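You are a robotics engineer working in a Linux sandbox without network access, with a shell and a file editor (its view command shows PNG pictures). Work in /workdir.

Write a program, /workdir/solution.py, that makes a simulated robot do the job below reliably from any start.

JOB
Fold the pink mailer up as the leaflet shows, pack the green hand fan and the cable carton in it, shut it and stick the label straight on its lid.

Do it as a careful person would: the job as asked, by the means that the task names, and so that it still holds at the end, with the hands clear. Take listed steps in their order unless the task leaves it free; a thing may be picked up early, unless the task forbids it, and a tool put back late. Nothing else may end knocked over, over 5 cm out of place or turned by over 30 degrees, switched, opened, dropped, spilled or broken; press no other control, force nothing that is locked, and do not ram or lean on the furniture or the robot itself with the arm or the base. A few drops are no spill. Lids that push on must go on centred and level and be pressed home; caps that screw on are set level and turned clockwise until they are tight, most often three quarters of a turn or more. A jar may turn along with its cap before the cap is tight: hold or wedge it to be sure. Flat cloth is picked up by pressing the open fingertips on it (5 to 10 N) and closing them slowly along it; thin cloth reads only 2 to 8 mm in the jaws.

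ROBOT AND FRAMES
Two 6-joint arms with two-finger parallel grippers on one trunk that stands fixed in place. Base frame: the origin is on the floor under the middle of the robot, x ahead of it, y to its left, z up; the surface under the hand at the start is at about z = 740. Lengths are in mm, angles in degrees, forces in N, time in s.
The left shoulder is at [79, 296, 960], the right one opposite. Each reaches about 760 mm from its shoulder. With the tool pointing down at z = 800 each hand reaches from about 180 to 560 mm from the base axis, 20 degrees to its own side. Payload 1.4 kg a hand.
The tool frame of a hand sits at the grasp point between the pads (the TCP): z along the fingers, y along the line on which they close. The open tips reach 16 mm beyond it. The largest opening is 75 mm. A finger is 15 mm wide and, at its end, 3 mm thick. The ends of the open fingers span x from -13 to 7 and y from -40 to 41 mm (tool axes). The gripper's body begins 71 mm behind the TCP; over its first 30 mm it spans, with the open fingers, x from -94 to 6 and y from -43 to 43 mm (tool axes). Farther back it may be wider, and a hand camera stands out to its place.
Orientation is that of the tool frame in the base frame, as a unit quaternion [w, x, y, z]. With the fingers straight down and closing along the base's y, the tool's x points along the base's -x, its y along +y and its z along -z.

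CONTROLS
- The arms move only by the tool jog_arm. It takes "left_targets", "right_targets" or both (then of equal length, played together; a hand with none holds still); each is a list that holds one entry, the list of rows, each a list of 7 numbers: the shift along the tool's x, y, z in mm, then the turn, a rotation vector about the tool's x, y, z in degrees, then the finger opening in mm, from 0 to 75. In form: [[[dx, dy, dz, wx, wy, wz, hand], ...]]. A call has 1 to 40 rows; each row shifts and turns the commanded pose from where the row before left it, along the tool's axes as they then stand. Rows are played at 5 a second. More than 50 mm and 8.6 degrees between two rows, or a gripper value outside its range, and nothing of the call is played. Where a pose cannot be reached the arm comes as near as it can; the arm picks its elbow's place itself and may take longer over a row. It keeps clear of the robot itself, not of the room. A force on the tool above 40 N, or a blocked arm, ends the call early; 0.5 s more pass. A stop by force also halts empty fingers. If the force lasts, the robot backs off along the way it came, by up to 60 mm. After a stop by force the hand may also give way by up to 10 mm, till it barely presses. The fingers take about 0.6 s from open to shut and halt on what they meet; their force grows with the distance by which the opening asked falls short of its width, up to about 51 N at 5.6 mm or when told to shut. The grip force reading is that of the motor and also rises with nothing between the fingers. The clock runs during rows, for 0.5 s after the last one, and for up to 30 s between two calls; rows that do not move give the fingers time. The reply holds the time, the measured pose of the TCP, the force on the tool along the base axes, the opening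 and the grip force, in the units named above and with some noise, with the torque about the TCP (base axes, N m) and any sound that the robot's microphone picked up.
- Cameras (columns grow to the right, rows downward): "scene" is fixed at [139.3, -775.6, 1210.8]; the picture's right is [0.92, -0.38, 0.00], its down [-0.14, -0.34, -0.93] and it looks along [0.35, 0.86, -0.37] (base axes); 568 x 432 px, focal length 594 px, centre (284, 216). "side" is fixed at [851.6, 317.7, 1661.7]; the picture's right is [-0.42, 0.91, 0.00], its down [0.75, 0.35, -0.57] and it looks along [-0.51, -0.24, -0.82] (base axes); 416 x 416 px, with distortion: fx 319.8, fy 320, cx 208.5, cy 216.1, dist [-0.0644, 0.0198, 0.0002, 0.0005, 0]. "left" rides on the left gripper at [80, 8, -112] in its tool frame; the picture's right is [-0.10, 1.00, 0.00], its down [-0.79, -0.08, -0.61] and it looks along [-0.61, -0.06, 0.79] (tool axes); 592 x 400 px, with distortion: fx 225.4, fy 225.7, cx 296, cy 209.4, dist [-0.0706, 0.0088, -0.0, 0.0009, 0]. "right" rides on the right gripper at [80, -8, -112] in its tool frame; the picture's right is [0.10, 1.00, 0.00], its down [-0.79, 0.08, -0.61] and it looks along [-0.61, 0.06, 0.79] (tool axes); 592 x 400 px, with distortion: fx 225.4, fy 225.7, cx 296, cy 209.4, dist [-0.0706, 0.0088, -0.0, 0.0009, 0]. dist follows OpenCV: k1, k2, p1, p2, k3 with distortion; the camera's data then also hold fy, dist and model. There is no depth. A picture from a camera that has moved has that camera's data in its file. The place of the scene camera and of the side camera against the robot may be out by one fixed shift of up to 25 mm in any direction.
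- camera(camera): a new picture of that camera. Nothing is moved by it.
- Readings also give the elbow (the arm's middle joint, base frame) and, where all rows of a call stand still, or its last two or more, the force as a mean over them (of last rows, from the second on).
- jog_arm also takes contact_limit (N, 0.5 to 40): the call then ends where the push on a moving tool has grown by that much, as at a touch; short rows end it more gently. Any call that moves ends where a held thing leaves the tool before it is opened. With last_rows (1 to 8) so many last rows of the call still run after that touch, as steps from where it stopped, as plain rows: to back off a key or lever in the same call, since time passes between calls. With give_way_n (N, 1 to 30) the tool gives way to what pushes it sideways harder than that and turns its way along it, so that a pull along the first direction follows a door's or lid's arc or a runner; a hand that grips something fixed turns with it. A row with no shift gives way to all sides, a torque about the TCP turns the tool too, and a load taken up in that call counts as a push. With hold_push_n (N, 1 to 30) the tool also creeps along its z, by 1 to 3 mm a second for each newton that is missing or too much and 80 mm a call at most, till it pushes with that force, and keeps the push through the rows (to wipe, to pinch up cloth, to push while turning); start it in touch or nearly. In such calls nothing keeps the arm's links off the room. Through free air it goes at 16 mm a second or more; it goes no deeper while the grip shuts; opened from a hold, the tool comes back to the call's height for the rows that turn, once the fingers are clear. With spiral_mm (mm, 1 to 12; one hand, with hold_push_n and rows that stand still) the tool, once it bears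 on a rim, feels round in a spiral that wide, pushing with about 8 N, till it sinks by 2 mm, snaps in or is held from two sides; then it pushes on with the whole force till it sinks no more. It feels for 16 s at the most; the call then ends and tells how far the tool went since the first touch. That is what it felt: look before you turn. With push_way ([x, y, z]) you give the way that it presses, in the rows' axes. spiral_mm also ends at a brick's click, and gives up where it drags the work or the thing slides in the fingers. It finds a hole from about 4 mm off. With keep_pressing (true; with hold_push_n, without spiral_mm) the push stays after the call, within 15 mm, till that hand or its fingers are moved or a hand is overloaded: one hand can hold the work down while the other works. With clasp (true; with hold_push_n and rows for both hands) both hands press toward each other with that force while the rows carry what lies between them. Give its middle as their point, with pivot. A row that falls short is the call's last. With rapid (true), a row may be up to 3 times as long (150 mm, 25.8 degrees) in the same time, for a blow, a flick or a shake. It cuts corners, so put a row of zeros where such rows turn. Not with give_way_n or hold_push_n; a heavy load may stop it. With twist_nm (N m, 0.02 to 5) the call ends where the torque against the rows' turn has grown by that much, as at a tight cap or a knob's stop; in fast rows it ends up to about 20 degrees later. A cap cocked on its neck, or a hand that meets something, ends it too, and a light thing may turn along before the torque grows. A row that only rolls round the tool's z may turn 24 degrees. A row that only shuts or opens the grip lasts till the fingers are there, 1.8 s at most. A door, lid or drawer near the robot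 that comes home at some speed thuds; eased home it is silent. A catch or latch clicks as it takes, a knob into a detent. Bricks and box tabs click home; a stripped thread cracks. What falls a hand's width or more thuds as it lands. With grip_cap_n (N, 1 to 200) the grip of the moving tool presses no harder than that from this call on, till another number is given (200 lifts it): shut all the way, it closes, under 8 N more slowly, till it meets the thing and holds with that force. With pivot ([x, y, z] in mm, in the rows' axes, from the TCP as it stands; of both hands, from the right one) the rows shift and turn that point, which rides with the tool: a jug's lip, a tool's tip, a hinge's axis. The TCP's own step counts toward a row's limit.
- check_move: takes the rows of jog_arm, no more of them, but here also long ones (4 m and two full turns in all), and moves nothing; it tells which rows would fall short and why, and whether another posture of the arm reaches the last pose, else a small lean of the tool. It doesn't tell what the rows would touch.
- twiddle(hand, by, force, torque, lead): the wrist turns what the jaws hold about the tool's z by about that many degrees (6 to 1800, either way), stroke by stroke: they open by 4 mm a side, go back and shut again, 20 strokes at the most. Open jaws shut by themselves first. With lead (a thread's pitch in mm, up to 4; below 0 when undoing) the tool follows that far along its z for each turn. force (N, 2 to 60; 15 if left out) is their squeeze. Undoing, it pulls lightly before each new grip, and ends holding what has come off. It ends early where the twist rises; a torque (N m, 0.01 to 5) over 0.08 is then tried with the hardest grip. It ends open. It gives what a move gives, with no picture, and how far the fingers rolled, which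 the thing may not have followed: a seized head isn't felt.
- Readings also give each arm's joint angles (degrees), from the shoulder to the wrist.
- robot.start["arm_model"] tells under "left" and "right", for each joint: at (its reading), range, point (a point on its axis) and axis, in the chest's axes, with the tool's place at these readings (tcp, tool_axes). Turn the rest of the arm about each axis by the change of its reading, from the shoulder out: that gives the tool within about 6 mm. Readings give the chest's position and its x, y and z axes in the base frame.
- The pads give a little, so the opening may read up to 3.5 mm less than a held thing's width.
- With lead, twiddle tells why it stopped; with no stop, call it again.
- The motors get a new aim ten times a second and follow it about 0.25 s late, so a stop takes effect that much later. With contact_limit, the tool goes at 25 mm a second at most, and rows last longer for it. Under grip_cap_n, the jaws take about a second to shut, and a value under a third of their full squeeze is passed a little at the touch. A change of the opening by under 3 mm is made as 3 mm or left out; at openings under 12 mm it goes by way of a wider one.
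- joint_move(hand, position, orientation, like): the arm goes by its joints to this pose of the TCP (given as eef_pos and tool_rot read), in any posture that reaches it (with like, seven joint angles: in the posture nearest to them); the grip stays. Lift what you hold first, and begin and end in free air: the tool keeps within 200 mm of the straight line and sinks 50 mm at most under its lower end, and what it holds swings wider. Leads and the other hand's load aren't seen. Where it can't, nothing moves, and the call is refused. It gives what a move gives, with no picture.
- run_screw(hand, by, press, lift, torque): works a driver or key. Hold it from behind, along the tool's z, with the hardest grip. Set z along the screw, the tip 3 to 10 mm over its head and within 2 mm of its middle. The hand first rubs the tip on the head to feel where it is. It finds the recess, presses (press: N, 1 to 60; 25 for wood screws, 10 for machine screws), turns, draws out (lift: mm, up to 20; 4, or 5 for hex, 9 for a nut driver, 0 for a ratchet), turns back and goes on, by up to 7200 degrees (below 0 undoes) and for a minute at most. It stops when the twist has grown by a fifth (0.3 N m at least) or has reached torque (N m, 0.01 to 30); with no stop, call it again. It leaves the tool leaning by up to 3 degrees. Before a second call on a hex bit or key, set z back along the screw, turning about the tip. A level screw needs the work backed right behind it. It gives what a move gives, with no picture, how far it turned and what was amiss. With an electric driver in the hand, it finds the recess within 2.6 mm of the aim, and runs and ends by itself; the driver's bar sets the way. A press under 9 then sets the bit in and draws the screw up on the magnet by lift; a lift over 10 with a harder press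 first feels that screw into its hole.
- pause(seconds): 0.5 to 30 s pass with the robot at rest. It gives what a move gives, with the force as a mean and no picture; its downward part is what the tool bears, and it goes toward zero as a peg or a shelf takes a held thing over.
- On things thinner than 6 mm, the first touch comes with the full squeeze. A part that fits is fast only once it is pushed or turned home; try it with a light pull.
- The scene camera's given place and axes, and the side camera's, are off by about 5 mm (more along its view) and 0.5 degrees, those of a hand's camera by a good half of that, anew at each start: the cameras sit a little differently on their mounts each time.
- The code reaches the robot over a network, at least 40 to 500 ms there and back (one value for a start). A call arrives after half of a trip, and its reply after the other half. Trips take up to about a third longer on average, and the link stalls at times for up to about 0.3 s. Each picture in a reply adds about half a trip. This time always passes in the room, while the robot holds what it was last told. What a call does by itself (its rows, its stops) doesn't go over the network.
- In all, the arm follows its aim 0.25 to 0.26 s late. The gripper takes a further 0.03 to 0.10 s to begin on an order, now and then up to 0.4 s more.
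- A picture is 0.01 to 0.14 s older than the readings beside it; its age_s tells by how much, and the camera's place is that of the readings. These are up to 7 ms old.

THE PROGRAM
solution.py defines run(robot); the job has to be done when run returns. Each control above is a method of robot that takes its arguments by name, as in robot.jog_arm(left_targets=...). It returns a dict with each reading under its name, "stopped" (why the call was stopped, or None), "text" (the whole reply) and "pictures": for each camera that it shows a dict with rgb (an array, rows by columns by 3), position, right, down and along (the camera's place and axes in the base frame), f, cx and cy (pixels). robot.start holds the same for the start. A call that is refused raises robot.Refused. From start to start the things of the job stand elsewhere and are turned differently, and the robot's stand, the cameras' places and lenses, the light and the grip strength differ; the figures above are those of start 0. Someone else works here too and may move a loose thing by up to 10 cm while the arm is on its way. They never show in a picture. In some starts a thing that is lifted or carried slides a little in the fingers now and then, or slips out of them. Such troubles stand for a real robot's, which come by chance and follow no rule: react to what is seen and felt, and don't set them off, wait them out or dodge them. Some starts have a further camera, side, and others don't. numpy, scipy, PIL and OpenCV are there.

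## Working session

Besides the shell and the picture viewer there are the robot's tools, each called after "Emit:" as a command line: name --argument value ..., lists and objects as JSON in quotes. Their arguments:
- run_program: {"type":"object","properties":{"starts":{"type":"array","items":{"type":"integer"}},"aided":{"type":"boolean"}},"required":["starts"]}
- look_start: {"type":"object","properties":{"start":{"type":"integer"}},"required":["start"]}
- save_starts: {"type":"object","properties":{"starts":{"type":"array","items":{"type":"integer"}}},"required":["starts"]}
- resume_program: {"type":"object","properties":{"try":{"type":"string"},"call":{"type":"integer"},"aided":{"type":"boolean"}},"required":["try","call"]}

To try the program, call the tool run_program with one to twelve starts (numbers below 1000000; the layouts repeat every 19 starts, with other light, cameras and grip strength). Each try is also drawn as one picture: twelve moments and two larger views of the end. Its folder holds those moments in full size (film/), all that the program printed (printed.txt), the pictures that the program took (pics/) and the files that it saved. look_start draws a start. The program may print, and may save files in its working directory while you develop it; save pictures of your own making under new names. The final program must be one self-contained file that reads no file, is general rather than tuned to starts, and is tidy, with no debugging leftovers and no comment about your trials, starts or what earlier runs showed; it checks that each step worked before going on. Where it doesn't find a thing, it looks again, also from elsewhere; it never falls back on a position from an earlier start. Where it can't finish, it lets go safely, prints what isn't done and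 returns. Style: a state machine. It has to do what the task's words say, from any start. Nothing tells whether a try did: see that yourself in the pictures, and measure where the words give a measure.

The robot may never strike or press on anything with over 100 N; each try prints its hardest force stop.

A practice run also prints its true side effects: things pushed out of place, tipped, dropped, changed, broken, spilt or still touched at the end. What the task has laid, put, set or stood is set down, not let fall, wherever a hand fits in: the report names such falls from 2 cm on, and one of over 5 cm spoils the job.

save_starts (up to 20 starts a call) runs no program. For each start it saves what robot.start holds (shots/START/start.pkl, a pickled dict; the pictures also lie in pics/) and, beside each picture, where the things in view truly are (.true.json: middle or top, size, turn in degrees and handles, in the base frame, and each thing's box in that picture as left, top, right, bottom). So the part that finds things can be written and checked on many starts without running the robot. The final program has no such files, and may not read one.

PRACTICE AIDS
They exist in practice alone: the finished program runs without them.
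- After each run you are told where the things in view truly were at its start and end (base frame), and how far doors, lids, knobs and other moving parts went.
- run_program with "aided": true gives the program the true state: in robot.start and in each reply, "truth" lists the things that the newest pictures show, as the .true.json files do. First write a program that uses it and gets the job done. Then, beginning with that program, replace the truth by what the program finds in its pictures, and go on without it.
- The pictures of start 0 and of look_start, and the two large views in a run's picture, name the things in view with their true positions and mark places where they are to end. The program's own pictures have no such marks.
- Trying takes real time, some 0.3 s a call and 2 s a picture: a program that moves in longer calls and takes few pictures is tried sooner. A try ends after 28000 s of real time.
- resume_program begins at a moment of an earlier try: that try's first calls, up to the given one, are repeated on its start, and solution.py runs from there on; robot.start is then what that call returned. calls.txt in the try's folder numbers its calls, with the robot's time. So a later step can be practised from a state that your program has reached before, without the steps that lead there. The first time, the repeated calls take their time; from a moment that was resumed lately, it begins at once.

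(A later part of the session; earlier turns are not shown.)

```bash
cd /workdir; cat p/j_job.py p/k_run.py
```

```text
# ---------------------------------------------------------------- the job

class Job(Bench):
    """Each state is a method that does one step, checks it and returns the name of the next state."""

    def __init__(self, robot):
        super().__init__(robot)
        self.table = np.zeros(GRID.shape[:2], bool)
        self.stations = {}
        self.carried = None
        self.pinch = None

    # ------------------------------------------------------------ getting ready

    def survey(self):
        """Look over the table, and learn the errors of the arms and the cameras from the blank's outline."""
        tracker, views = self.tracker, [self.view(name) for name in self.fixed]
        self.feeder, self.things = None, {}
        for w in [LOOKOUTS[0], *CLOSE_LOOKS, LOOKOUTS[1]]:
            for hand in sorted(HANDS, key=lambda h: -SIDE[h] * self.arms.reading(h)[1, 3]):
                self.arms.travel(hand, sided(hand, w), self.surroundings())
                views.append(self.view(hand))
        views += [self.view(name) for name in self.fixed]
        votes = tracker.from_above(views, lambda v: v.evidence('mailer'), CARD)
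        place, share = match_shape(votes, [p.outline for p in PANELS.values()], np.arange(-60, 61, 4), 30)
        tracker.place(place, 30)
        agreeing, due = sum(tracker.update(view, tracker.search([view], 0)) for view in views)
        if share < .8 or agreeing < .6 * due:
            raise Trouble('the mailer is not to be seen')
        things = {name: self.locate(name, views) for name in GOODS}
        self.feeder, self.things = self.locate('label', views), things
        self.plan_work(views)
        return 'clear_table'

    def plan_work(self, views):
        """Map the table and choose where the mailer is to lie: near the robot while the back wall is folded, so that
        the lid is in reach; far enough on the table for the front wall to be held down; farther out for the rest."""
        bare = self.tracker.from_above(views, lambda v: v.table, 0) > .2
        covered = self.footprint([apply(self.box, shape) for shape in PANEL_SHAPES]
                                 + [apply(T, hull) for name, T in self.things.items() for hull in GOODS[name].looks])
        edge = GRID[np.argmax((bare & (norm(GRID - (500, 0)) < 560)).sum(1) > 40), 0, 0]
        self.table = (cv2.morphologyEx(bare | covered, cv2.MORPH_CLOSE, np.ones((13, 13))) > 0) & (GRID[..., 0] > edge)
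        early = [at_edge((-30, 280), 180), HOLD_FLAP]
        self.stations = {'near': self.station(320, early), 'front': self.station(np.clip(edge + 110, 320, 395), early),
                         'far': self.station(371, RIGHT_SIDE_WAYS)}
        print('edge', edge, [T[:2, 3] for T in self.stations.values()])  # dev

    def station(self, x, ways):
        """A pose of the mailer at x, so far to the left that the label's feeder leaves the right hand room for these ways."""
        for y in range(10, 131, 10):
            T = on_table(x, y, 0)
            balls = [arm_balls('right', ik('right', T @ w.mirrored().pose), w.grip) for w in ways]
            balls.append((apply(T, EDGE_POINTS)[None], np.zeros(len(EDGE_POINTS))))
            if min(clearances(*b, [block(self.feeder, *FEEDER)]).min() for b in balls) > 14:
                break
        return T

    @staticmethod
    def footprint(shapes):
        covered = np.zeros(GRID.shape[:2], np.uint8)
        for shape in shapes:
            cv2.fillPoly(covered, [cv2.convexHull(np.int32(cells_of(shape)[:, ::-1]))], 1)
        return covered

    def work_area(self):
        """The cells of the table that the mailer and the left hand will pass over."""
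        stations = list(self.stations.values())
        path = [blend(self.box, stations[0], t) for t in np.linspace(0, 1, 6)]
        area = self.footprint([apply(T, shape) for T in stations + path for shape in PANEL_SHAPES])
        for w in [w.moved(T) for T in stations for w in LOW_WAYS] + [LOW_WAYS[-1].moved(T) for T in path]:
            for *centre, radius in np.vstack([FINGER_BALLS + [0, w.grip / 2, 0, 0], TOOL_BALLS]):
                centre = apply(w.pose, centre)
                if centre[2] - radius < TABLE + 45:
                    cv2.circle(area, cells_of(centre)[::-1].tolist(), int(radius / CELL) + 1, 1, -1)
        return area > 0

    @staticmethod
    def room(name, places, taken):
        """How far a thing is from the taken cells, in each of some places."""
        free = cv2.distanceTransform(np.uint8(~taken), cv2.DIST_L2, 3) * CELL
        rim = np.vstack([dense(hull[::2, :2], 0) for hull in GOODS[name].looks])
        return np.array([free[tuple(cells_of(apply(T, rim)).T)].min() for T in places])

    def graspable(self, name, grasp, T, blocks=()):
        w = grasp.moved(T)
        return self.ease('left', [w, w.moved(shift(z=60))], [*self.surroundings(name), *blocks]) > 4

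    def packing_pose(self, name, T):
        """The thing's frame, turned if it has two like ends, in which it can be taken as it has to be for packing."""
        goods = GOODS[name]
        frames = [T @ pose(rot('z', turn)) for turn in goods.turns]
        box = [Block(b.pose, b.half + 8) for b in mailer_blocks(self.stations['far'], OPEN_BOX)]
        return next((T for T in frames if self.graspable(name, goods.grasp(180, goods.lean), T, box)), None)

    def clear_table(self):
        """Move the goods out of the way of the folding, to where they can be taken for packing."""
        area = self.work_area()
        self.things.update({name: self.locate(name) for name in GOODS if name not in self.things})
        for name in sorted(GOODS, key=lambda name: norm(self.things[name][:3, 3] - shoulder('left'))):
            T = self.things[name]
            if self.room(name, [T], area)[0] < 10 or self.packing_pose(name, T) is None:
                self.park(name, area)
        return 'lift_wing'

    def park(self, name, area):
        goods = GOODS[name]
        options = [goods.grasp(camera, tilt, sideways) for sideways in (0, 8, -8, 15, -15) for tilt in (0, 20, 35) for camera in (180, 0)]
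        for _ in range(3):
            T = self.things[name]
            grasps = [grasp for grasp in options if self.graspable(name, grasp, T)]
            if grasps:
                break
            self.pull(name)
        others = self.footprint([apply(T, hull) for other, T in self.things.items() if other != name for hull in GOODS[other].looks])
        places = [on_table(x, y, yaw) for x in range(230, 620, 20) for y in range(100, 640, 20) for yaw in range(0, 360, 30)]
        room = self.room(name, places, area | ~self.table | (cv2.dilate(others, np.ones((7, 7))) > 0))
        merit = np.minimum(room, 36) - [.03 * distance(T, place) for place in places]
        for i in np.argsort(-merit):
            if room[i] > 0 and self.packing_pose(name, places[i]) is not None:
                for grasp in grasps:
                    if self.graspable(name, grasp, places[i]):
                        print('park', name, places[i][:2, 3], round(yaw_of(places[i])), room[i])  # dev
                        self.pick(name, grasp)
                        self.set_down(places[i])
                        self.sight(name)
                        return
        raise Trouble(f'there is no place to park the {name}')

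    # ------------------------------------------------------------ handling the goods

    def sight(self, name):
        """Measure a thing against the left hand; raises Trouble if it is no longer where it was."""
        before, view = self.things[name], self.view('left')
        self.things[name], share = fit_goods(self.tracker, [view], name, before)
        print('sight', name, round(share, 2), (inv(before) @ self.things[name])[:2, 3])  # dev
        if share < .35 or distance(before, self.things[name]) > 22:
            self.things[name] = self.locate(name)
            raise Trouble(f'the {name} has moved')

    def pull(self, name):
        """Draw a thing nearer with the shut fingers hooked over its far side."""
        goods = GOODS[name]

        def hook(beyond, z, tilt):
            spot = apply(self.things[name], (goods.spot[0] / 2, 0, 0))
            azimuth = azimuth_of(spot - shoulder('left'))
            across = abs(sind(azimuth - yaw_of(self.things[name])))
            out = rot('z', azimuth) @ [goods.width / 2 / max(across, .5) + beyond, 0, z]
            return way(spot + out, lean(azimuth + 180, tilt, azimuth + 90))

        low = goods.looks[-1][:, 2].max() - 11
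        tilt = next((t for t in range(25, 62, 3) if joint_margin(ik('left', hook(22, low - 4, t).pose)) > 3), 60)
        self.arms.travel('left', hook(16, low + 45, tilt), self.obstacles())
        self.sight(name)
        end = hook(-135, 6, max(tilt - 25, 10))
        self.arms.follow({'left': [hook(19, low + 15, tilt), hook(19, low, tilt), hook(-25, 7, tilt), end, hook(-105, 70, tilt - 15)]}, 8)
        self.things[name] = self.locate(name)

    def pick(self, name, grasp):
        goods, arms = GOODS[name], self.arms
        arms.travel('left', grasp.moved(shift(z=60) @ self.things[name]), self.obstacles())
        self.sight(name)
        w = grasp.moved(self.things[name])
        arms.follow({'left': [w.moved(shift(z=35)), w] + [w.gripping(0)] * 7}, 10, grip_cap_n=35)
        if abs(arms.width('left') - goods.width + 1) > 5:
            raise Trouble(f'the fingers have missed the {name}')
        self.carried = name, grasp, self.things.pop(name)
        balls = goods.balls()
        arms.load['left'] = np.c_[apply(inv(grasp.pose), balls[:, :3]), balls[:, 3]]
        arms.follow({'left': [w.gripping(0).moved(shift(z=45))]})

    def carry(self, T, height):
        self.arms.travel('left', self.carried[1].gripping(0).moved(shift(z=height) @ T), self.obstacles(), 30)

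    def put(self, T, height):
        """Set the thing down from above its place, allowing for how far it has slid in the fingers."""
        (name, grasp, _), arms = self.carried, self.arms
        held = arms.where('left') @ inv(grasp.pose)
        seen, share = fit_goods(self.tracker, [self.view('left')], name, held)
        slid = (inv(held) @ seen)[0, 3]
        print('held', name, round(share, 2), (inv(held) @ seen)[:2, 3], round(yaw_of(inv(held) @ seen)))  # dev
        w = grasp.gripping(0).moved(T @ shift(x=-slid * (5 < abs(slid) < 30)))
        arms.follow({'left': [w.moved(shift(z=z)) for z in (height, 15, 0, 0)]}, 10)
        self.carried, arms.load['left'] = None, NO_LOAD
        free = w.gripping(GOODS[name].width + 9)
        arms.follow({'left': [free] * 4 + [free.moved(shift(z=height + 15))]}, 10, grip_cap_n=200)

    def set_down(self, T):
        name = self.carried[0]
        self.carry(T, 45)
        self.put(T, 45)
        self.things[name] = T

    # ------------------------------------------------------------ front wall and back wall

    def edge_height(self, hand, edge):
        T = panel_poses(EYE, self.tracker.angles())[f'{hand} {edge.panel}']
        return apply(T, (edge.spot[0], edge.spot[1] * SIDE[hand], 0))[2]

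    def lift_edge(self, hand, edge, expected):
        """Press a pad against a cut edge and carry the panel up by it, till the fold has taken a set."""
        for _ in range(4):
            rest = self.edge_height(hand, edge)
            if rest > edge.enough:
                return
            rest *= rest > 4
            depth = min(rest, 9)
            push = edge.push * (1 - depth / 20)
            self.approach(hand, Way(shift(z=28) @ edge.way(rest, 0, 10, depth).pose, 50))
            self.do(hand, [Way(shift(z=12) @ edge.way(rest, 0, 8, depth).pose, 50), edge.way(rest, 0, 5, depth),
                           edge.way(rest, push, 0, depth)], 8)
            self.expected = expected
            for rise in (3, 9):
                self.do(hand, [edge.way(rest + rise, push, 0, depth)], 3)
            self.do(hand, [edge.way(rise, push * np.interp(rise, [35, 80], [1, .45]), 0, depth)
                           for rise in np.arange(rest + 11, edge.top + 1, 4)], 8)
            back = [edge.way(.5 * edge.top, .4 * push, 0, depth), Way(edge.way(.35 * edge.top, 0, 14, depth).pose, 50)]
            self.do(hand, back + [back[-1].moved(shift(z=30))])
            self.check(hand)
        if self.edge_height(hand, edge) <= edge.enough:
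            raise Trouble(f'the {hand} {edge.panel} will not come up')

    def lift_wing(self):
        """Bend a wing up, as a handle for the lid."""
        self.bring(self.stations['near'])
        self.hold('right', HOLD_LID)
        self.lift_edge('left', WING_EDGE, {'left wing': 22})
        return 'raise_front_wall'

    def swing_lid(self, wall, top, rest):
        """Take the wing between the pads and swing the lid up about the front wall's fold or the back wall's."""
        swivel = np.clip((self.box[0, 3] - 330) / 5, 0, 14)

        def swung(angle):
            return wing_pinch(**{wall: angle}, swivel=swivel)

        pinch, last = swung(0), swung(.4 * top)
        self.approach('left', under_wing(186, 25, swivel))
        self.do('left', [under_wing(Y, z, swivel) for Y, z in ((180, 3), (140, 3), (128, 20))], 10)
        self.do('left', [Way(pinch.pose @ shift(y=1.5 - grip / 2), grip) for grip in (30, 20, 10)] + [pinch] * 8, grip_cap_n=9)
        if self.arms.width('left') < 1:
            raise Trouble('the fingers have missed the wing')
        self.expected = {wall: rest, 'left wing': 22}
        self.do('left', map(swung, np.linspace(0, top, 7)))
        self.do('left', map(swung, np.linspace(top, .4 * top, 5)))
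        wide = Way(last.pose @ shift(y=15), 40)
        self.do('left', [last.gripping(40), wide, wide, wide.backed(45), wide.backed(45).moved(shift(y=45))], grip_cap_n=200)

    def raise_front_wall(self):
        if self.angle('front') < 15:
            self.bring(self.stations['front'])
            self.hold('right', HOLD_FRONT)
            self.swing_lid('front', 68, 22)
            self.let_go('right')
            self.check('left')
            self.require('front', 15)
        return 'raise_back_wall'

    def raise_back_wall(self):
        if self.angle('back') < 20:
            self.bring(self.stations['near'])
            self.hold('right', HOLD_BASE)
            self.swing_lid('back', 80, 29)
            self.expected['lid'] = 0
            self.check('left')
            self.require('back', 20)
        return 'crease_back_wall'

    def crease_back_wall(self):
        """Fold the back wall far over and press it, so that it springs back to upright."""
        self.bring(self.stations['near'], 14)
        self.hold('right', HOLD_FLAP)
        rest = self.angle('back') + .6 * self.angle('lid')
        self.approach('left', under_lid(rest - 11, 105))
        self.expected = {'back': 86, 'lid': 0, 'left back ear': -15, 'right back ear': -15}
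        self.do('left', [under_lid(a) for a in np.linspace(rest - 11, 135, 11)] + [on_back_wall(135, 3)], 15)
        self.do('left', [on_back_wall(148, 16)])
        self.robot.pause(seconds=6)
< truncated lines 280-330 >
... 1), (80, 0))), start, start.moved(shift(z=30))], 5)
        self.approach('right', under_lid(66, 105))
        self.do('right', [*map(under_lid, (66, 80, 88, 88, 80)), under_lid(76, 105)], 8)
        self.check('right')
        self.require('front', 82)
        self.require('back', 82)
        return 'roll_right_side'

    def roll_side(self, hand):
        """Raise the side wall, roll its inner half over the ears and work its tabs into their slots."""
        raised, half_rolled, rolled = ({f'{hand} {panel}': angle for panel, angle in shape.items()} for shape in (RAISED, HALF_ROLLED, ROLLED))
        if self.angle(f'{hand} outer') < 78:
            clicks = self.arms.clicks
            if self.angle(f'{hand} top') + self.angle(f'{hand} inner') < 70:
                self.lift_edge(hand, FLAP_EDGE, {f'{hand} top': 14, f'{hand} inner': 5})
                strokes = [(FLAP_UP, 10), (FLAP_OVER, 8), (FLAP_IN, 5)]
            else:
                strokes = [(FLAP_BACK, 6), (FLAP_IN, 5)]
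            self.approach(hand, strokes[0][0][0].moved(shift(z=25)))
            self.expected, self.otherwise = half_rolled, [raised, rolled]
            for ways, step in strokes:
                self.do(hand, ways, step)
            self.lock_side(hand, clicks + 2)
            if self.arms.clicks < clicks + 2:
                raise Trouble(f'the tabs of the {hand} side wall have not clicked')
        self.expected, self.otherwise = {}, []
        self.tracker.lock({'front': 88, 'back': 88, **rolled})

    def lock_side(self, hand, clicks):
        """Squeeze the wall's halves together, and bear down on its top ever harder while the fingers shut and slacken."""
        for _ in range(5):
            self.do(hand, [AT_FOOT.gripping(30)] + [AT_FOOT.gripping(0)] * 6, grip_cap_n=40)
            if self.arms.width(hand) < 12:
                self.do(hand, [AT_FOOT.gripping(13)] * 4 + [ON_TOP])
                for force in (25, 29, 32, 34, 35, 35, 35):
                    clicked, push = self.arms.clicks >= clicks, ON_TOP.pushing(.1 * force, 0, -force)
                    self.do(hand, [push] * 3 + [push.gripping(0)] * 7 + [push] * 4)
                    if clicked:
                        break
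                break
        self.do(hand, OFF_WALL, 10, grip_cap_n=200)

    def roll_right_side(self):
        self.hold('left', HOLD_SIDE)
        self.roll_side('right')
        return 'flatten_wing'

    def flatten_wing(self):
        """The wing that served as a handle would stand in the way of the left side wall."""
        self.hold('right', HOLD_WALL)
        self.let_go('left')
        start = on_wing(self.angle('left wing') + 14)
        self.approach('left', start)
        self.expected = {'left wing': -2}
        self.do('left', [start, *map(on_wing, (10, -10, -35, -10, 10, 25))], 8)
        self.check('left')
        if self.angle('left wing') > 10:
            raise Trouble('the left wing is still bent')
        return 'fold_left_ears'

    def fold_left_ears(self):
        self.hold('right', HOLD_WALL)
        self.fold_ears('left')
        return 'roll_left_side'

    def roll_left_side(self):
        self.hold('right', HOLD_WALL)
        self.roll_side('left')
        return 'pack'

    # ------------------------------------------------------------ packing and shutting

    def in_box(self, name):
        """Whether the thing shows through the box's opening."""
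        self.goto('left', OVER_BOX)
        view = self.view('left')
        self.look('left', [view])
        camera, goods = self.tracker.camera(view), GOODS[name]
        opening = silhouette(view.pic, [apply(inv(camera) @ self.box, dense(oblong(-56, 56, 102), 70))])
        shown = (view.evidence(name) > 0)[opening > 0].sum() / goods.mask(view.pic, camera, self.box @ goods.packed).sum()
        print('in box', name, round(shown, 2))  # dev
        return shown > .25

    def pack(self):
        self.step_aside('right', 'left')
        for name, goods in GOODS.items():
            if name not in self.things:
                if self.in_box(name):
                    continue
                self.things[name] = self.locate(name)
            if self.packing_pose(name, self.things[name]) is None:
                self.park(name, self.footprint([apply(self.box, shape * 1.1) for shape in PANEL_SHAPES[:4]]) > 0)
            self.things[name] = self.packing_pose(name, self.things[name])
            self.pick(name, goods.grasp(180, goods.lean))
            self.carry(self.box @ goods.packed, 95)
            self.look('left')
            self.put(self.box @ goods.packed, 95)
            if not self.in_box(name):
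                raise Trouble(f'the {name} is not in the box')
        return 'fold_wings'

    def fold_wings(self):
        for hand in ('right', 'left'):
            wing = f'{hand} wing'
            if self.angle(wing) < 84:
                self.step_aside(OTHER[hand], hand)
                self.hold(OTHER[hand], HOLD_CORNER)
                start = behind_wing(self.angle(wing) - 14)
                self.approach(hand, start.moved(shift(3, 28, 5)))
                self.expected = {wing: 93, 'lid': -3}
                self.do(hand, [start] + [behind_wing(a, np.interp(a, [5, 60, 120, 176], [1.5, 4, 4, 2])) for a in np.linspace(5, 176, 14)]
                        + [behind_wing(176, 2)] * 3)
                if self.lag(hand) > 22:
                    self.expected[wing] = 45
                self.do(hand, [*map(behind_wing, (160, 140, 120, 105, 90, 75, 62)), behind_wing(62).backed(40)])
                self.let_go(OTHER[hand])
                self.check(hand)
                self.require(wing, 84)
        self.step_aside('left')
        return 'bend_tuck'

    def bend_tuck(self):
        if self.angle('tuck') < 30:
            self.hold('right', HOLD_RIM)
            self.approach('left', tuck_pinch(0, 40).moved(shift(y=100)))
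            self.do('left', [tuck_pinch(0, 40)] + [tuck_pinch(0)] * 7, grip_cap_n=20)
            if self.arms.width('left') < 1:
                raise Trouble('the fingers have missed the tuck')
            wide = tuck_pinch(40, 36)
            self.expected = {'tuck': 40, 'lid': 0}
            self.do('left', [*map(tuck_pinch, np.linspace(0, 80, 7))])
            self.do('left', [tuck_pinch(60), tuck_pinch(40), wide, wide, wide.backed(50)], grip_cap_n=200)
            self.check('left')
            self.require('tuck', 30)
        return 'shut_lid'

    def shut_lid(self):
        """Bend the tuck under, carry the lid down till the tuck is behind the front wall, and press it home."""
        self.hold('right', HOLD_RIM)
        self.goto('left', TUCK_OVER[0].moved(shift(x=6, z=10)))
        self.expected = {'lid': 90, 'tuck': 89}
        self.do('left', TUCK_OVER + toward(TUCK_OVER[-1], LID_DOWN[0], 8), 8)
        lead = self.steer('left', LID_DOWN + LID_DOWN[-1:])
        self.do('left', toward(LID_DOWN[-1].moved(shift(*lead)), LID_HOME[0], 7), 8)
        self.do('left', LID_HOME[1:], 8)
        self.do('left', [on_lid(90, 24, 0), on_lid(90, 24, 0).moved(shift(x=-5, z=60))], 8)
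        self.check('left')
        self.require('lid', 76)
        self.tracker.lock({'back': 90, 'lid': 90, 'tuck': 89, 'left wing': 92, 'right wing': 92})
        return 'peel_label'

    # ------------------------------------------------------------ the label

    def label_grip(self):
        """Tilt and swivel of a pinch that has room at the feeder and over the lid, and where the box has to lie for it."""
        def merit(option):
            grip, box = option
            ways = [label_pinch(*grip, 32).moved(self.feeder @ shift(x=x)) for x in (-36, 0)]
            ways += [label_pinch(*grip).moved(T) for T in (peeled(self.feeder, 20, 20), box @ ON_LID, box @ ON_LID @ shift(-45, 0, 40))]
            moved = distance(box, self.box) + 2 * abs(yaw_of(inv(box) @ self.box))
            return min(self.ease('right', ways, FURNITURE), 8) - abs(grip[1]) / 20 - abs(grip[0] - 32) / 8 - 3 * (moved > 1) - moved / 60
        boxes = [self.box @ pose(rot('z', yaw), (x, y, 0)) for x in (0, 35) for y in (0, -40, -80) for yaw in (0, 12)]
        return max((((tilt, swivel), box) for tilt in (32, 38, 26) for swivel in range(-36, 25, 6) for box in boxes), key=merit)

    def peel_label(self):
        """Take the label by a corner of its free end and roll that corner up, so that it peels off its backing."""
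        arms = self.arms
        grip, box = self.label_grip()
        print('grip', grip, box[:2, 3], round(yaw_of(box)))  # dev
        self.bring(box)
        self.step_aside('right', 'left')
        self.look('right')
        arms.travel('right', label_pinch(*grip, 32).moved(self.feeder @ shift(x=-36)), self.obstacles())
        view = self.view('right')
        label, agreeing = fit_label(view.pic, self.tracker.camera(view), self.feeder)
        print('label', agreeing, (inv(self.feeder) @ label)[:3, 3], to_rotvec((inv(self.feeder) @ label)[:3, :3]))  # dev
        if agreeing < 35:
            self.feeder = self.locate('label')
            raise Trouble('the label has moved')
        self.feeder = label
        arms.follow({'right': [label_pinch(*grip, 32).moved(label @ shift(x=x)) for x in (-30, 3)]}, 8)
        pinch = label_pinch(*grip)
        arms.follow({'right': [label_pinch(*grip, width).moved(label) for width in (22, 12)] + [pinch.moved(label)] * 6}, 8, grip_cap_n=200)
        arms.follow({'right': [pinch.moved(peeled(label, *key)) for key in ((10, 0), (10, 0), (20, 3), (20, 3), (20, 20), (20, 20))]}, 4, 3)
        arms.follow({'right': [pinch.moved(peeled(label, *key)) for key in ((10, 50), (0, 75))]}, 8, 3)
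        self.pinch = pinch
        return 'lay_label'

    def lay_label(self):
        """Hold the label over the lid, set it straight as the other hand's camera sees it, and lay it down."""
        arms, pinch = self.arms, self.pinch
        if pinch is None:
            return 'peel_label'
        self.goto('left', AWAY)
        arms.travel('right', pinch.moved(shift(z=70) @ self.box @ ON_LID), self.obstacles(), 25)
        arms.follow({'right': [pinch.moved(shift(z=35) @ self.box @ ON_LID)]}, 5)
        self.goto('left', OVER_LID)
        view = self.view('left')
        self.look('left', [view])
        camera, held = self.tracker.camera(view), self.tracker.true_pose('right', arms.aim['right']) @ inv(pinch.pose)
        if view.white[silhouette(view.pic, [apply(inv(camera) @ held, dense(LABEL_OUTLINE, 0))]) > 0].mean() < .25:
            self.pinch = None
            raise Trouble('the label is not in the hand')
        seen, agreeing = fit_label(view.pic, camera, held, 6)
        off = inv(held) @ seen if agreeing > 25 else EYE
        print('label held', agreeing, (inv(held) @ seen)[:3, 3], to_rotvec((inv(held) @ seen)[:3, :3]))  # dev
        spot = self.box @ ON_LID @ inv(pose(rot('z', yaw_of(off)), (*off[:2, 3], 0)))
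        arms.follow({'right': [pinch.moved(shift(z=z) @ spot) for z in (35, 35, 15, 6, 0, -3, -3)]}, 5)
        return 'free_label'

    def free_label(self):
        """Hold the label down with the other hand and draw the fingers off it."""
        self.goto('left', on_label(35, 0).moved(shift(z=25)))
        self.do('left', [on_label(35, 0), on_label(35, 0, 8)], 8)
        free = Way(self.tracker.true_pose('right', self.arms.aim['right']) @ shift(y=-4), 10)
        for steps in ([(0, 0, 0)] * 4, [(-15, 0, 2), (-40, 0, 8)]):
            self.arms.follow({'right': [free.moved(shift(*self.box[:3, :3] @ step)) for step in steps]}, 5)
        self.pinch = None
        self.do('left', [on_label(35, 0), on_label(35, 0).moved(shift(z=40))])
        self.arms.follow({'right': [free.moved(shift(*self.box[:3, :3] @ (-45, 0, 35)))]})
        return 'press_label'

    def press_label(self):
        self.goto('right', AWAY)
        self.goto('left', on_label(33, 0).moved(shift(z=25)))
        for X in (33, 0, -33):
            self.do('left', [on_label(X, Y, force).moved(shift(z=z)) for Y in (0, 33, -33)
                             for z, force in ((14, 0), (0, 0), (0, 7), (0, 7), (0, 0), (14, 0))], 10)
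        self.goto('left', OVER_LID)
        view = self.view('left')
        self.step_aside('left')
        self.look('left', [view])
        label, agreeing = fit_label(view.pic, self.tracker.camera(view), self.box @ ON_LID)
        off = inv(self.box @ ON_LID) @ label
        print('label on lid', agreeing, off[:3, 3], to_rotvec(off[:3, :3]))  # dev
        if agreeing < 35 or abs(yaw_of(off)) > 6:
            raise Trouble('the label does not lie flat and straight')
        return 'done'

    # ------------------------------------------------------------ after trouble

    def recover(self):
        """Set down what is carried, free the hands, except one that holds the label, and look at the mailer anew."""
        arms, hands = self.arms, HANDS if self.pinch is None else ('left',)
        if self.carried and arms.width('left') > 10:
            self.set_down(self.carried[2])
        self.carried, arms.load['left'] = None, NO_LOAD
        for hand in sorted(hands, key=lambda h: self.holding[h] is not None):
            if self.holding[hand] is None:
                free = Way(arms.where(hand), min(75, arms.width(hand) + 14) if arms.width(hand) > 1 else 0)
                back = [w for w in (free.backed(40), free.backed(40).moved(shift(z=40))) if joint_margin(ik(hand, w.pose)) > 3]
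                arms.follow({hand: [free] * 3 + back}, grip_cap_n=200)
            self.let_go(hand)
        if self.feeder is not None:
            for hand in hands:
                self.goto(hand, ASIDE if self.pinch is None else AWAY)
            self.find_mailer(self.views('left'), 160)
            if self.expected:
                self.check('left')


STATES = ('survey', 'clear_table', 'lift_wing', 'raise_front_wall', 'raise_back_wall', 'crease_back_wall', 'crease_front_wall',
          'fold_right_ears', 'right_walls', 'roll_right_side', 'flatten_wing', 'fold_left_ears', 'roll_left_side', 'pack',
          'fold_wings', 'bend_tuck', 'shut_lid', 'peel_label', 'lay_label', 'free_label', 'press_label')
TRIES = 4


def work(job, state):
    """Run the states; one that meets trouble is tried again. Returns the state at which the work has ended."""
    failures = Counter()
    while state != 'done' and failures[state] < TRIES:
        try:
            state = getattr(job, state)()
        except (Trouble, job.robot.Refused) as trouble:
            print(f'{state}: {trouble}')
            failures[state] += 1
            try:
                job.recover()
            except (Trouble, job.robot.Refused) as trouble:
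                print(f'while recovering: {trouble}')
    return state


def run(robot):
    state = work(Job(robot), STATES[0])
    if state == 'done':
        print('The mailer is folded, packed, shut and labelled.')
    else:
        print('Not done:', ', '.join(name.replace('_', ' ') for name in STATES[STATES.index(state):]))
```

```bash
cd /workdir; sed -n 276,334p p/j_job.py; cat p/f_ways.py
```

```text
        self.expected = {'back': 86, 'lid': 0, 'left back ear': -15, 'right back ear': -15}
        self.do('left', [under_lid(a) for a in np.linspace(rest - 11, 135, 11)] + [on_back_wall(135, 3)], 15)
        self.do('left', [on_back_wall(148, 16)])
        self.robot.pause(seconds=6)
        self.do('left', [on_back_wall(135, 3), *map(under_lid, np.linspace(135, 68, 7)), under_lid(68, 105)], 15)
        self.check('left')
        self.require('back', 77)
        return 'crease_front_wall'

    def crease_front_wall(self):
        self.bring(self.stations['far'])
        self.hold('right', HOLD_FLAP)
        rest = self.angle('front')
        start = on_front_wall(rest).moved(shift(x=-10))
        self.approach('left', start.moved(shift(z=20)))
        self.expected = {'front': 86, 'left front ear': -7, 'right front ear': -7}
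        self.do('left', [start] + [on_front_wall(a, np.interp(a, [30, 60], [4.5, 3])) for a in np.linspace(rest, 135, 14)])
        self.do('left', [on_front_wall(150, 15)])
        self.robot.pause(seconds=6)
        self.do('left', [*map(on_front_wall, (140, 120, 100, 80, 66)), on_front_wall(66).moved(shift(z=35))])
        self.check('left')
        self.require('front', 77)
        return 'fold_right_ears'

    # ------------------------------------------------------------ ears and side walls

    def fold_ears(self, hand):
        for wall in ('front', 'back'):
            ear, upright = f'{hand} {wall} ear', self.angle(wall)
            if self.angle(ear) < 68:
                start = self.angle(ear) - 12
                self.approach(hand, on_ear(wall, upright, start).moved(shift(0, 25, 15)))
                self.expected = {ear: 80} if wall in self.tracker.locked else {ear: 80, wall: upright - 6}
                self.do(hand, [on_ear(wall, upright, a) for a in np.linspace(start, 165, 15)])
                back = [on_ear(wall, upright, a).moved(shift(z=30 * (wall == 'back'))) for a in (145, 125, 105, 85, 62)]
                self.do(hand, back + [back[-1].backed(50)])
                self.check(hand)
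                self.require(ear, 68)

    def fold_right_ears(self):
        self.bring(self.stations['far'], 20)
        if self.holding['left'] is None:
            self.step_aside('right')
        self.hold('left', HOLD_SIDE)
        self.fold_ears('right')
        return 'right_walls'

    def right_walls(self):
        """The ears have drawn their walls outward: push these upright again."""
        self.hold('left', HOLD_SIDE)
        Y = -50 if self.box[1, 3] < 45 else 25
        start = on_front_wall(62, 0, Y).moved(shift(x=-6))
        self.approach('right', start.moved(shift(z=20)))
        self.expected = {'front': 86, 'back': 87}
        self.do('right', [start, *(on_front_wall(*key, Y) for key in ((80, 1), (92, 1), (80, 0))), start, start.moved(shift(z=30))], 5)
        self.approach('right', under_lid(66, 105))
        self.do('right', [*map(under_lid, (66, 80, 88, 88, 80)), under_lid(76, 105)], 8)
        self.check('right')
        self.require('front', 82)

# ---------------------------------------------------------------- ways of the left hand in the mailer's frame

FINGER_CORNERS = np.array([(x, y, z) for z in np.arange(16, -20, -3.)
                           for x in (7, np.interp(z, [-20, 16], [-38, -8]))
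                           for y in (0, np.interp(z, [-20, 16], [7.3, 3]))])


def along(x, table):
    """Interpolate the other columns of a table by its first."""
    table = np.array(table, float)
    return [np.interp(x, table[:, 0], column) for column in table.T[1:]]


def against(panel, angles, spot, R, grip=0., finger=-1, force=0., within=False):
    """A finger that touches the outer face of a panel, or the inner, its tip near a spot of the flat outline."""
    T = panel_poses(EYE, angles)[panel]
    if within:
        T = T @ shift(z=CARD) @ np.diag([1., 1, -1, 1])
    point, inward = apply(T, [*spot, 0]), T[:3, 2]
    fingers = [finger] if grip else [1, -1]
    corners = np.vstack([(FINGER_CORNERS + [0, grip / 2, 0]) * [1, s, 1] for s in fingers])
    flat = apply(inv(T) @ way(point, R, grip, pad(grip, finger)).pose, corners)
    touching = inside(PANELS[panel].outline, flat[:, :2]) | (corners[:, 2] == TIP[2])
    return way(point - inward * flat[touching, 2].max(), R, grip, pad(grip, finger), inward * force)


def pinching(panel, angles, spot, tail, grip=0.):
    """Fingers about a panel, with the tool's tail toward an azimuth in the panel's plane."""
    z, y = -np.array([cosd(tail), sind(tail), 0]), np.array([0, 0, -1.])
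    return Way(panel_poses(EYE, angles)[panel] @ pose(np.c_[np.cross(y, z), y, z], (*spot, CARD / 2)), grip)


class Edge(NamedTuple):
    """A panel's cut edge, by which a pad can lift it about a hinge."""
    panel: str
    hinge: str
    spot: tuple
    push: float
    top: float
    enough: float
    slant: float

    def way(self, rise, push=0., away=0., depth=0.):
        """The pad at the edge, so far along its arc, pushing toward the hinge and bearing the fold."""
        fold = PANELS[self.hinge]
        arm = [*self.spot, -1] - fold.hinge
        R = rot('x', np.degrees(rise / arm[1]))
        lift = np.interp(rise, [0, 2.7, 14], [-3, 0, 1.6 * (push > 0)])
        return way(fold.hinge + R @ arm + [0, away, 0], rot('y', -self.slant) @ lean(90, 12, 180), 50,
                   pad(50, 1) - [0, 0, depth], R @ [0, -push, lift])


WING_EDGE = Edge('wing', 'left wing', (208, 168), 11, 63, 15, 5)
FLAP_EDGE = Edge('inner', 'left top', (0, 267), 8, 80, 12, 0)
HOLD_LID = way((195, 85, CARD), lean(165, 15, 180), force=(0, -4, -20))
HOLD_FRONT = way((-85, 40, CARD), lean(180, 4, 90), force=(.5, 0, -14))
HOLD_BASE = way((-15, 30, CARD), lean(150, 12, 110), force=(0, 0, -20))
HOLD_FLAP = way((0, 177, CARD), lean(100, 28, 175), force=(0, 0, -20))


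EDGE_SPOTS = {'inner': [(0, 267), (30, 270), (-30, 270)], 'front ear': [(-92, 167)], 'back ear': [(92, 167)]}


def at_edge(spot, camera, push=0.):
    """Shut fingertips on the table that press sideways against the mailer's left edge, or the foot of its wall."""
    R = lean(90, 3 if spot[1] > 150 else 30, camera)
    corners = np.array([(x, y, TIP[2]) for x in (-8, 7) for y in (-3, 3)])
    return way((*spot, -1), R, 0, corners[(corners @ R[1]).argmin()], (0, -push, 0))


def under_lid(angle, out=0.):
    """Shut fingers under the lid's left corner; they slide toward the back wall as it goes over."""
    R = lean(*along(angle, [(15, 102, 62, 180), (40, 104, 62, 180), (70, 92, 58, 180), (100, 88, 48, 180),
                            (135, 70, 18, 110)]))
    spot = along(angle, [(20, 247, 86), (45, 236, 86), (60, 236, 86), (115, 195, 65), (135, 150, 50)])
    return against('lid', {**FLAT, 'back': angle}, spot, R).moved(shift(y=out))


def on_back_wall(angle, force):
    w = against('back', {**FLAT, 'back': angle}, (126, 45), lean(60, 12, 105))
    return w._replace(force=rot('y', 18) @ [0, 0, -force])


def wing_pinch(front=0., back=0., grip=0., swivel=0.):
    """The wing swivels in a light grip while the lid swings up, with the front wall flat on the table."""
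    tail = np.interp(.7 * front + back, [0, 40, 60, 80], [97 + swivel, 95 + swivel / 3, 85, 70])
    tipped = inv(panel_poses(EYE, {**FLAT, 'front': front})['front'])
    return pinching('left wing', {**FLAT, 'back': back, 'left wing': 45}, (205, 153), tail, grip).moved(tipped)


def under_wing(Y, z, swivel=0.):
    return way((205, Y, z), wing_pinch(swivel=swivel).pose[:3, :3], 40, pad(40, 1))


def on_front_wall(angle, force=0., Y=-50.):
    """The outer pad reaches a little past the front wall's top edge."""
    tilt, grip = along(angle, [(30, 10, 50), (100, 18, 30)])
    slope = max(angle, 90 - tilt)
    edge = apply(panel_poses(EYE, {**FLAT, 'front': angle})['front'], (-136.5, Y, 0))
    push = np.clip(angle + 10, 55, 160)
    return way(edge + [11 * cosd(slope), 0, -11 * sind(slope)], lean(180, tilt, 90), grip, pad(grip, -1),
               (force * sind(push), 0, force * cosd(push)))


EAR_LEANS = {'front': [(-20, 108, 34, 226), (60, 120, 42, 230), (120, 115, 44, 228), (165, 100, 46, 212)],
             'back': [(0, 92, 35, 192), (30, 100, 44, 198), (60, 115, 48, 210), (90, 145, 48, 212),
                      (120, 178, 44, 210), (165, 185, 44, 205)]}


def on_ear(wall, wall_angle, angle):
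    """Shut fingertips low on the ear, where they hardly bear on its wall."""
    ear = f'left {wall} ear'
    return against(ear, {**FLAT, wall: wall_angle, ear: angle}, (79 if wall == 'back' else -79, 157),
                   lean(*along(angle, EAR_LEANS[wall])))


def on_wing(angle):
    return against('left wing', {**FLAT, 'back': 89, 'left wing': angle}, (205, 156), lean(150, 40, 210), within=True)


def astride(inner, z, outer, tilt=0, back=31, down=0.):
    """Fingers at the left side, leaning back from the lid: Y and height of the inner pad's end, Y of the outer one's."""
    grip = float(np.clip((outer - inner) / cosd(tilt), 0, 75))
    return way((-8, inner, z), rot('y', -back) @ lean(90, tilt, 180), grip, pad(grip, -1), (0, 0, -down))


HOLD_SIDE = way((-25, 158, CARD), lean(105, 30, 185), force=(0, 0, -18))
HOLD_WALL = way((-2, 110, 34), rot('y', -32) @ lean(90, 0, 180), 40, force=(0, 0, -11))
ASIDE = way((0, 200, 120), lean(90, 20, 180))
AWAY = way((40, 250, 140), lean(90, 20, 135))
OVER_BOX = way((-10, -30, 165), lean(135, 10, 90))
OVER_LID = way((30, -30, 165), lean(110, 12, 80))
AT_FOOT = astride(105, 18, 115).moved(shift(x=10))
ON_TOP = way(apply(AT_FOOT.pose, PALM) - [0, 0, 5], AT_FOOT.pose[:3, :3], 13, PALM)
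OFF_WALL = [astride(95, 16, 125).moved(shift(x=8))] * 2 + [astride(95, 98, 125)]


FLAP_UP = [astride(Y, z, 0, *tilts) for Y, z, *tilts in (
    (286, 5, 45, 10), (262, 5, 45, 10), (250, 18, 46, 10), (242, 45, 48, 12), (212, 88, 48, 20), (175, 115, 42),
    (133, 127, 28), (100, 124, 18), (76, 114, 16))]
FLAP_OVER = [astride(76, 114, Y, 16) for Y in (95, 115, 135, 148)] + [
    astride(Y, z, outer, tilt, down=2) for Y, z, outer, tilt in ((60, 104, 133, 14), (51, 90, 124, 10), (48, 77, 121, 5))]
FLAP_IN = [astride(Y, z, outer, down=down) for Y, z, outer, down in (
    (49, 62, 120, 2.5), (55, 48, 119, 2.5), (65, 36, 119, 2.5), (78, 30, 118, 2), (88, 19, 118, 1))]
FLAP_BACK = [astride(*key) for key in ((112, 104, 178, 33), (82, 101, 148, 30), (58, 92, 128, 18))] + FLAP_OVER[-1:]

HOLD_RIM = way((-10, 107.5, 79), lean(95, 38, 185), force=(0, -2.5, -19))
HOLD_CORNER = way((-60, 72, 46), lean(90, 16, 90), 34, force=(3, 0, -16))
WING_LEANS = [(-12, 85, 35, 240), (20, 90, 42, 240), (55, 100, 45, 240), (90, 115, 45, 240), (120, 130, 45, 240),
              (150, 145, 45, 240), (176, 155, 47, 235)]


def behind_wing(angle, force=0.):
    angles = {**FLAT, 'back': 88, 'lid': -4 * (angle > 100), 'left wing': angle}
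    return against('left wing', angles, (205, 155), lean(*along(angle, WING_LEANS)), force=force)


def tuck_pinch(tuck, grip=0.):
    return pinching('tuck', {**FLAT, 'back': 88, 'tuck': tuck}, (308, 20), 30, grip)


def at_corner(lid, tuck, reach, back, slack=0.):
    """Jaws astride the tuck's fold: the near fingertip on the tuck, so far from the fold, the far one on the lid."""
    poses = panel_poses(EYE, {**FLAT, 'back': 90, 'lid': lid, 'tuck': tuck})
    R = rot('y', -back) @ lean(90, 10, 90)
    near = apply(poses['tuck'], (256.5 + reach, 10, -1))
    face = (apply(poses['lid'], np.linspace((258, 10, 0), (160, 10, 0), 99)) - near) @ R
    grip = min(75, face[face[:, 2] <= 0, 1].max(initial=0) + slack) if slack < 75 else 75
    on_tuck = np.interp(tuck, [38, 78], [0, 200 if slack else 150]) / reach
    on_lid = (200 - on_tuck * (reach + 120 * cosd(tuck))) / 85 * (not slack)
    return way(near, R, grip, pad(grip, -1), on_tuck * poses['tuck'][:3, 2] + on_lid * poses['lid'][:3, 2])


def on_lid(lid, back, force):
    """The far fingertip alone."""
    return against('lid', {**FLAT, 'back': 90, 'lid': lid}, (224, 10), rot('y', -back) @ lean(90, 10, 90), 75, 1, force)


TUCK_OVER = [at_corner(*key, 99) for key in ((-2, 30, 58, 18), (0, 42, 58, 18), (5, 56, 58, 18), (7, 72, 56, 18), (7, 88, 53, 16),
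                                             (6, 103, 49, 12), (6, 116, 45, 10))]
LID_DOWN = [at_corner(*key) for key in ((10, 114, 44, 10), (20, 113, 43, 12), (30, 113, 42, 15), (39, 114, 41, 19), (47, 115, 41, 23),
                                        (54, 115, 40, 26), (60, 115, 39, 27), (65, 114, 38, 28))]
LID_HOME = [on_lid(*key) for key in ((66, 24, 3), (72, 24, 3), (82, 24, 4), (90, 24, 5), (91, 24, 10))]

OUTER_WAYS = [FLAP_EDGE.way(0, 0, 10), *FLAP_UP[:4], on_ear('back', 86, -27).moved(shift(0, 25, 15)),
              *(on_ear('back', 86, angle) for angle in (-27, 0, 30))]
RIGHT_SIDE_WAYS = [*OUTER_WAYS, under_lid(66, 105)]
LOW_WAYS = [*OUTER_WAYS, WING_EDGE.way(0, 0, 10), under_wing(186, 3), under_lid(18, 105),
            on_ear('front', 86, -19).moved(shift(0, 25, 10)), on_ear('front', 86, 30), at_edge((0, 280), 180)]

# Ways in the room from which the left hand's camera sees the table, and the mailer closely.
LOOKOUTS = [way((400, 310, 930), lean(180, 22, 180), 75), way((500, 200, 900), lean(170, 40, 170), 75),
            way((330, 400, 920), lean(200, 10, 240), 75), way((300, 200, 930), lean(90, 15, 130), 75)]
CLOSE_LOOKS = [way((340, 150, 865), lean(90, 40, 180), 75), way((370, 175, 850), lean(0, 5, 100), 75),
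               way((310, 125, 850), lean(90, 10, 140), 75)]
```

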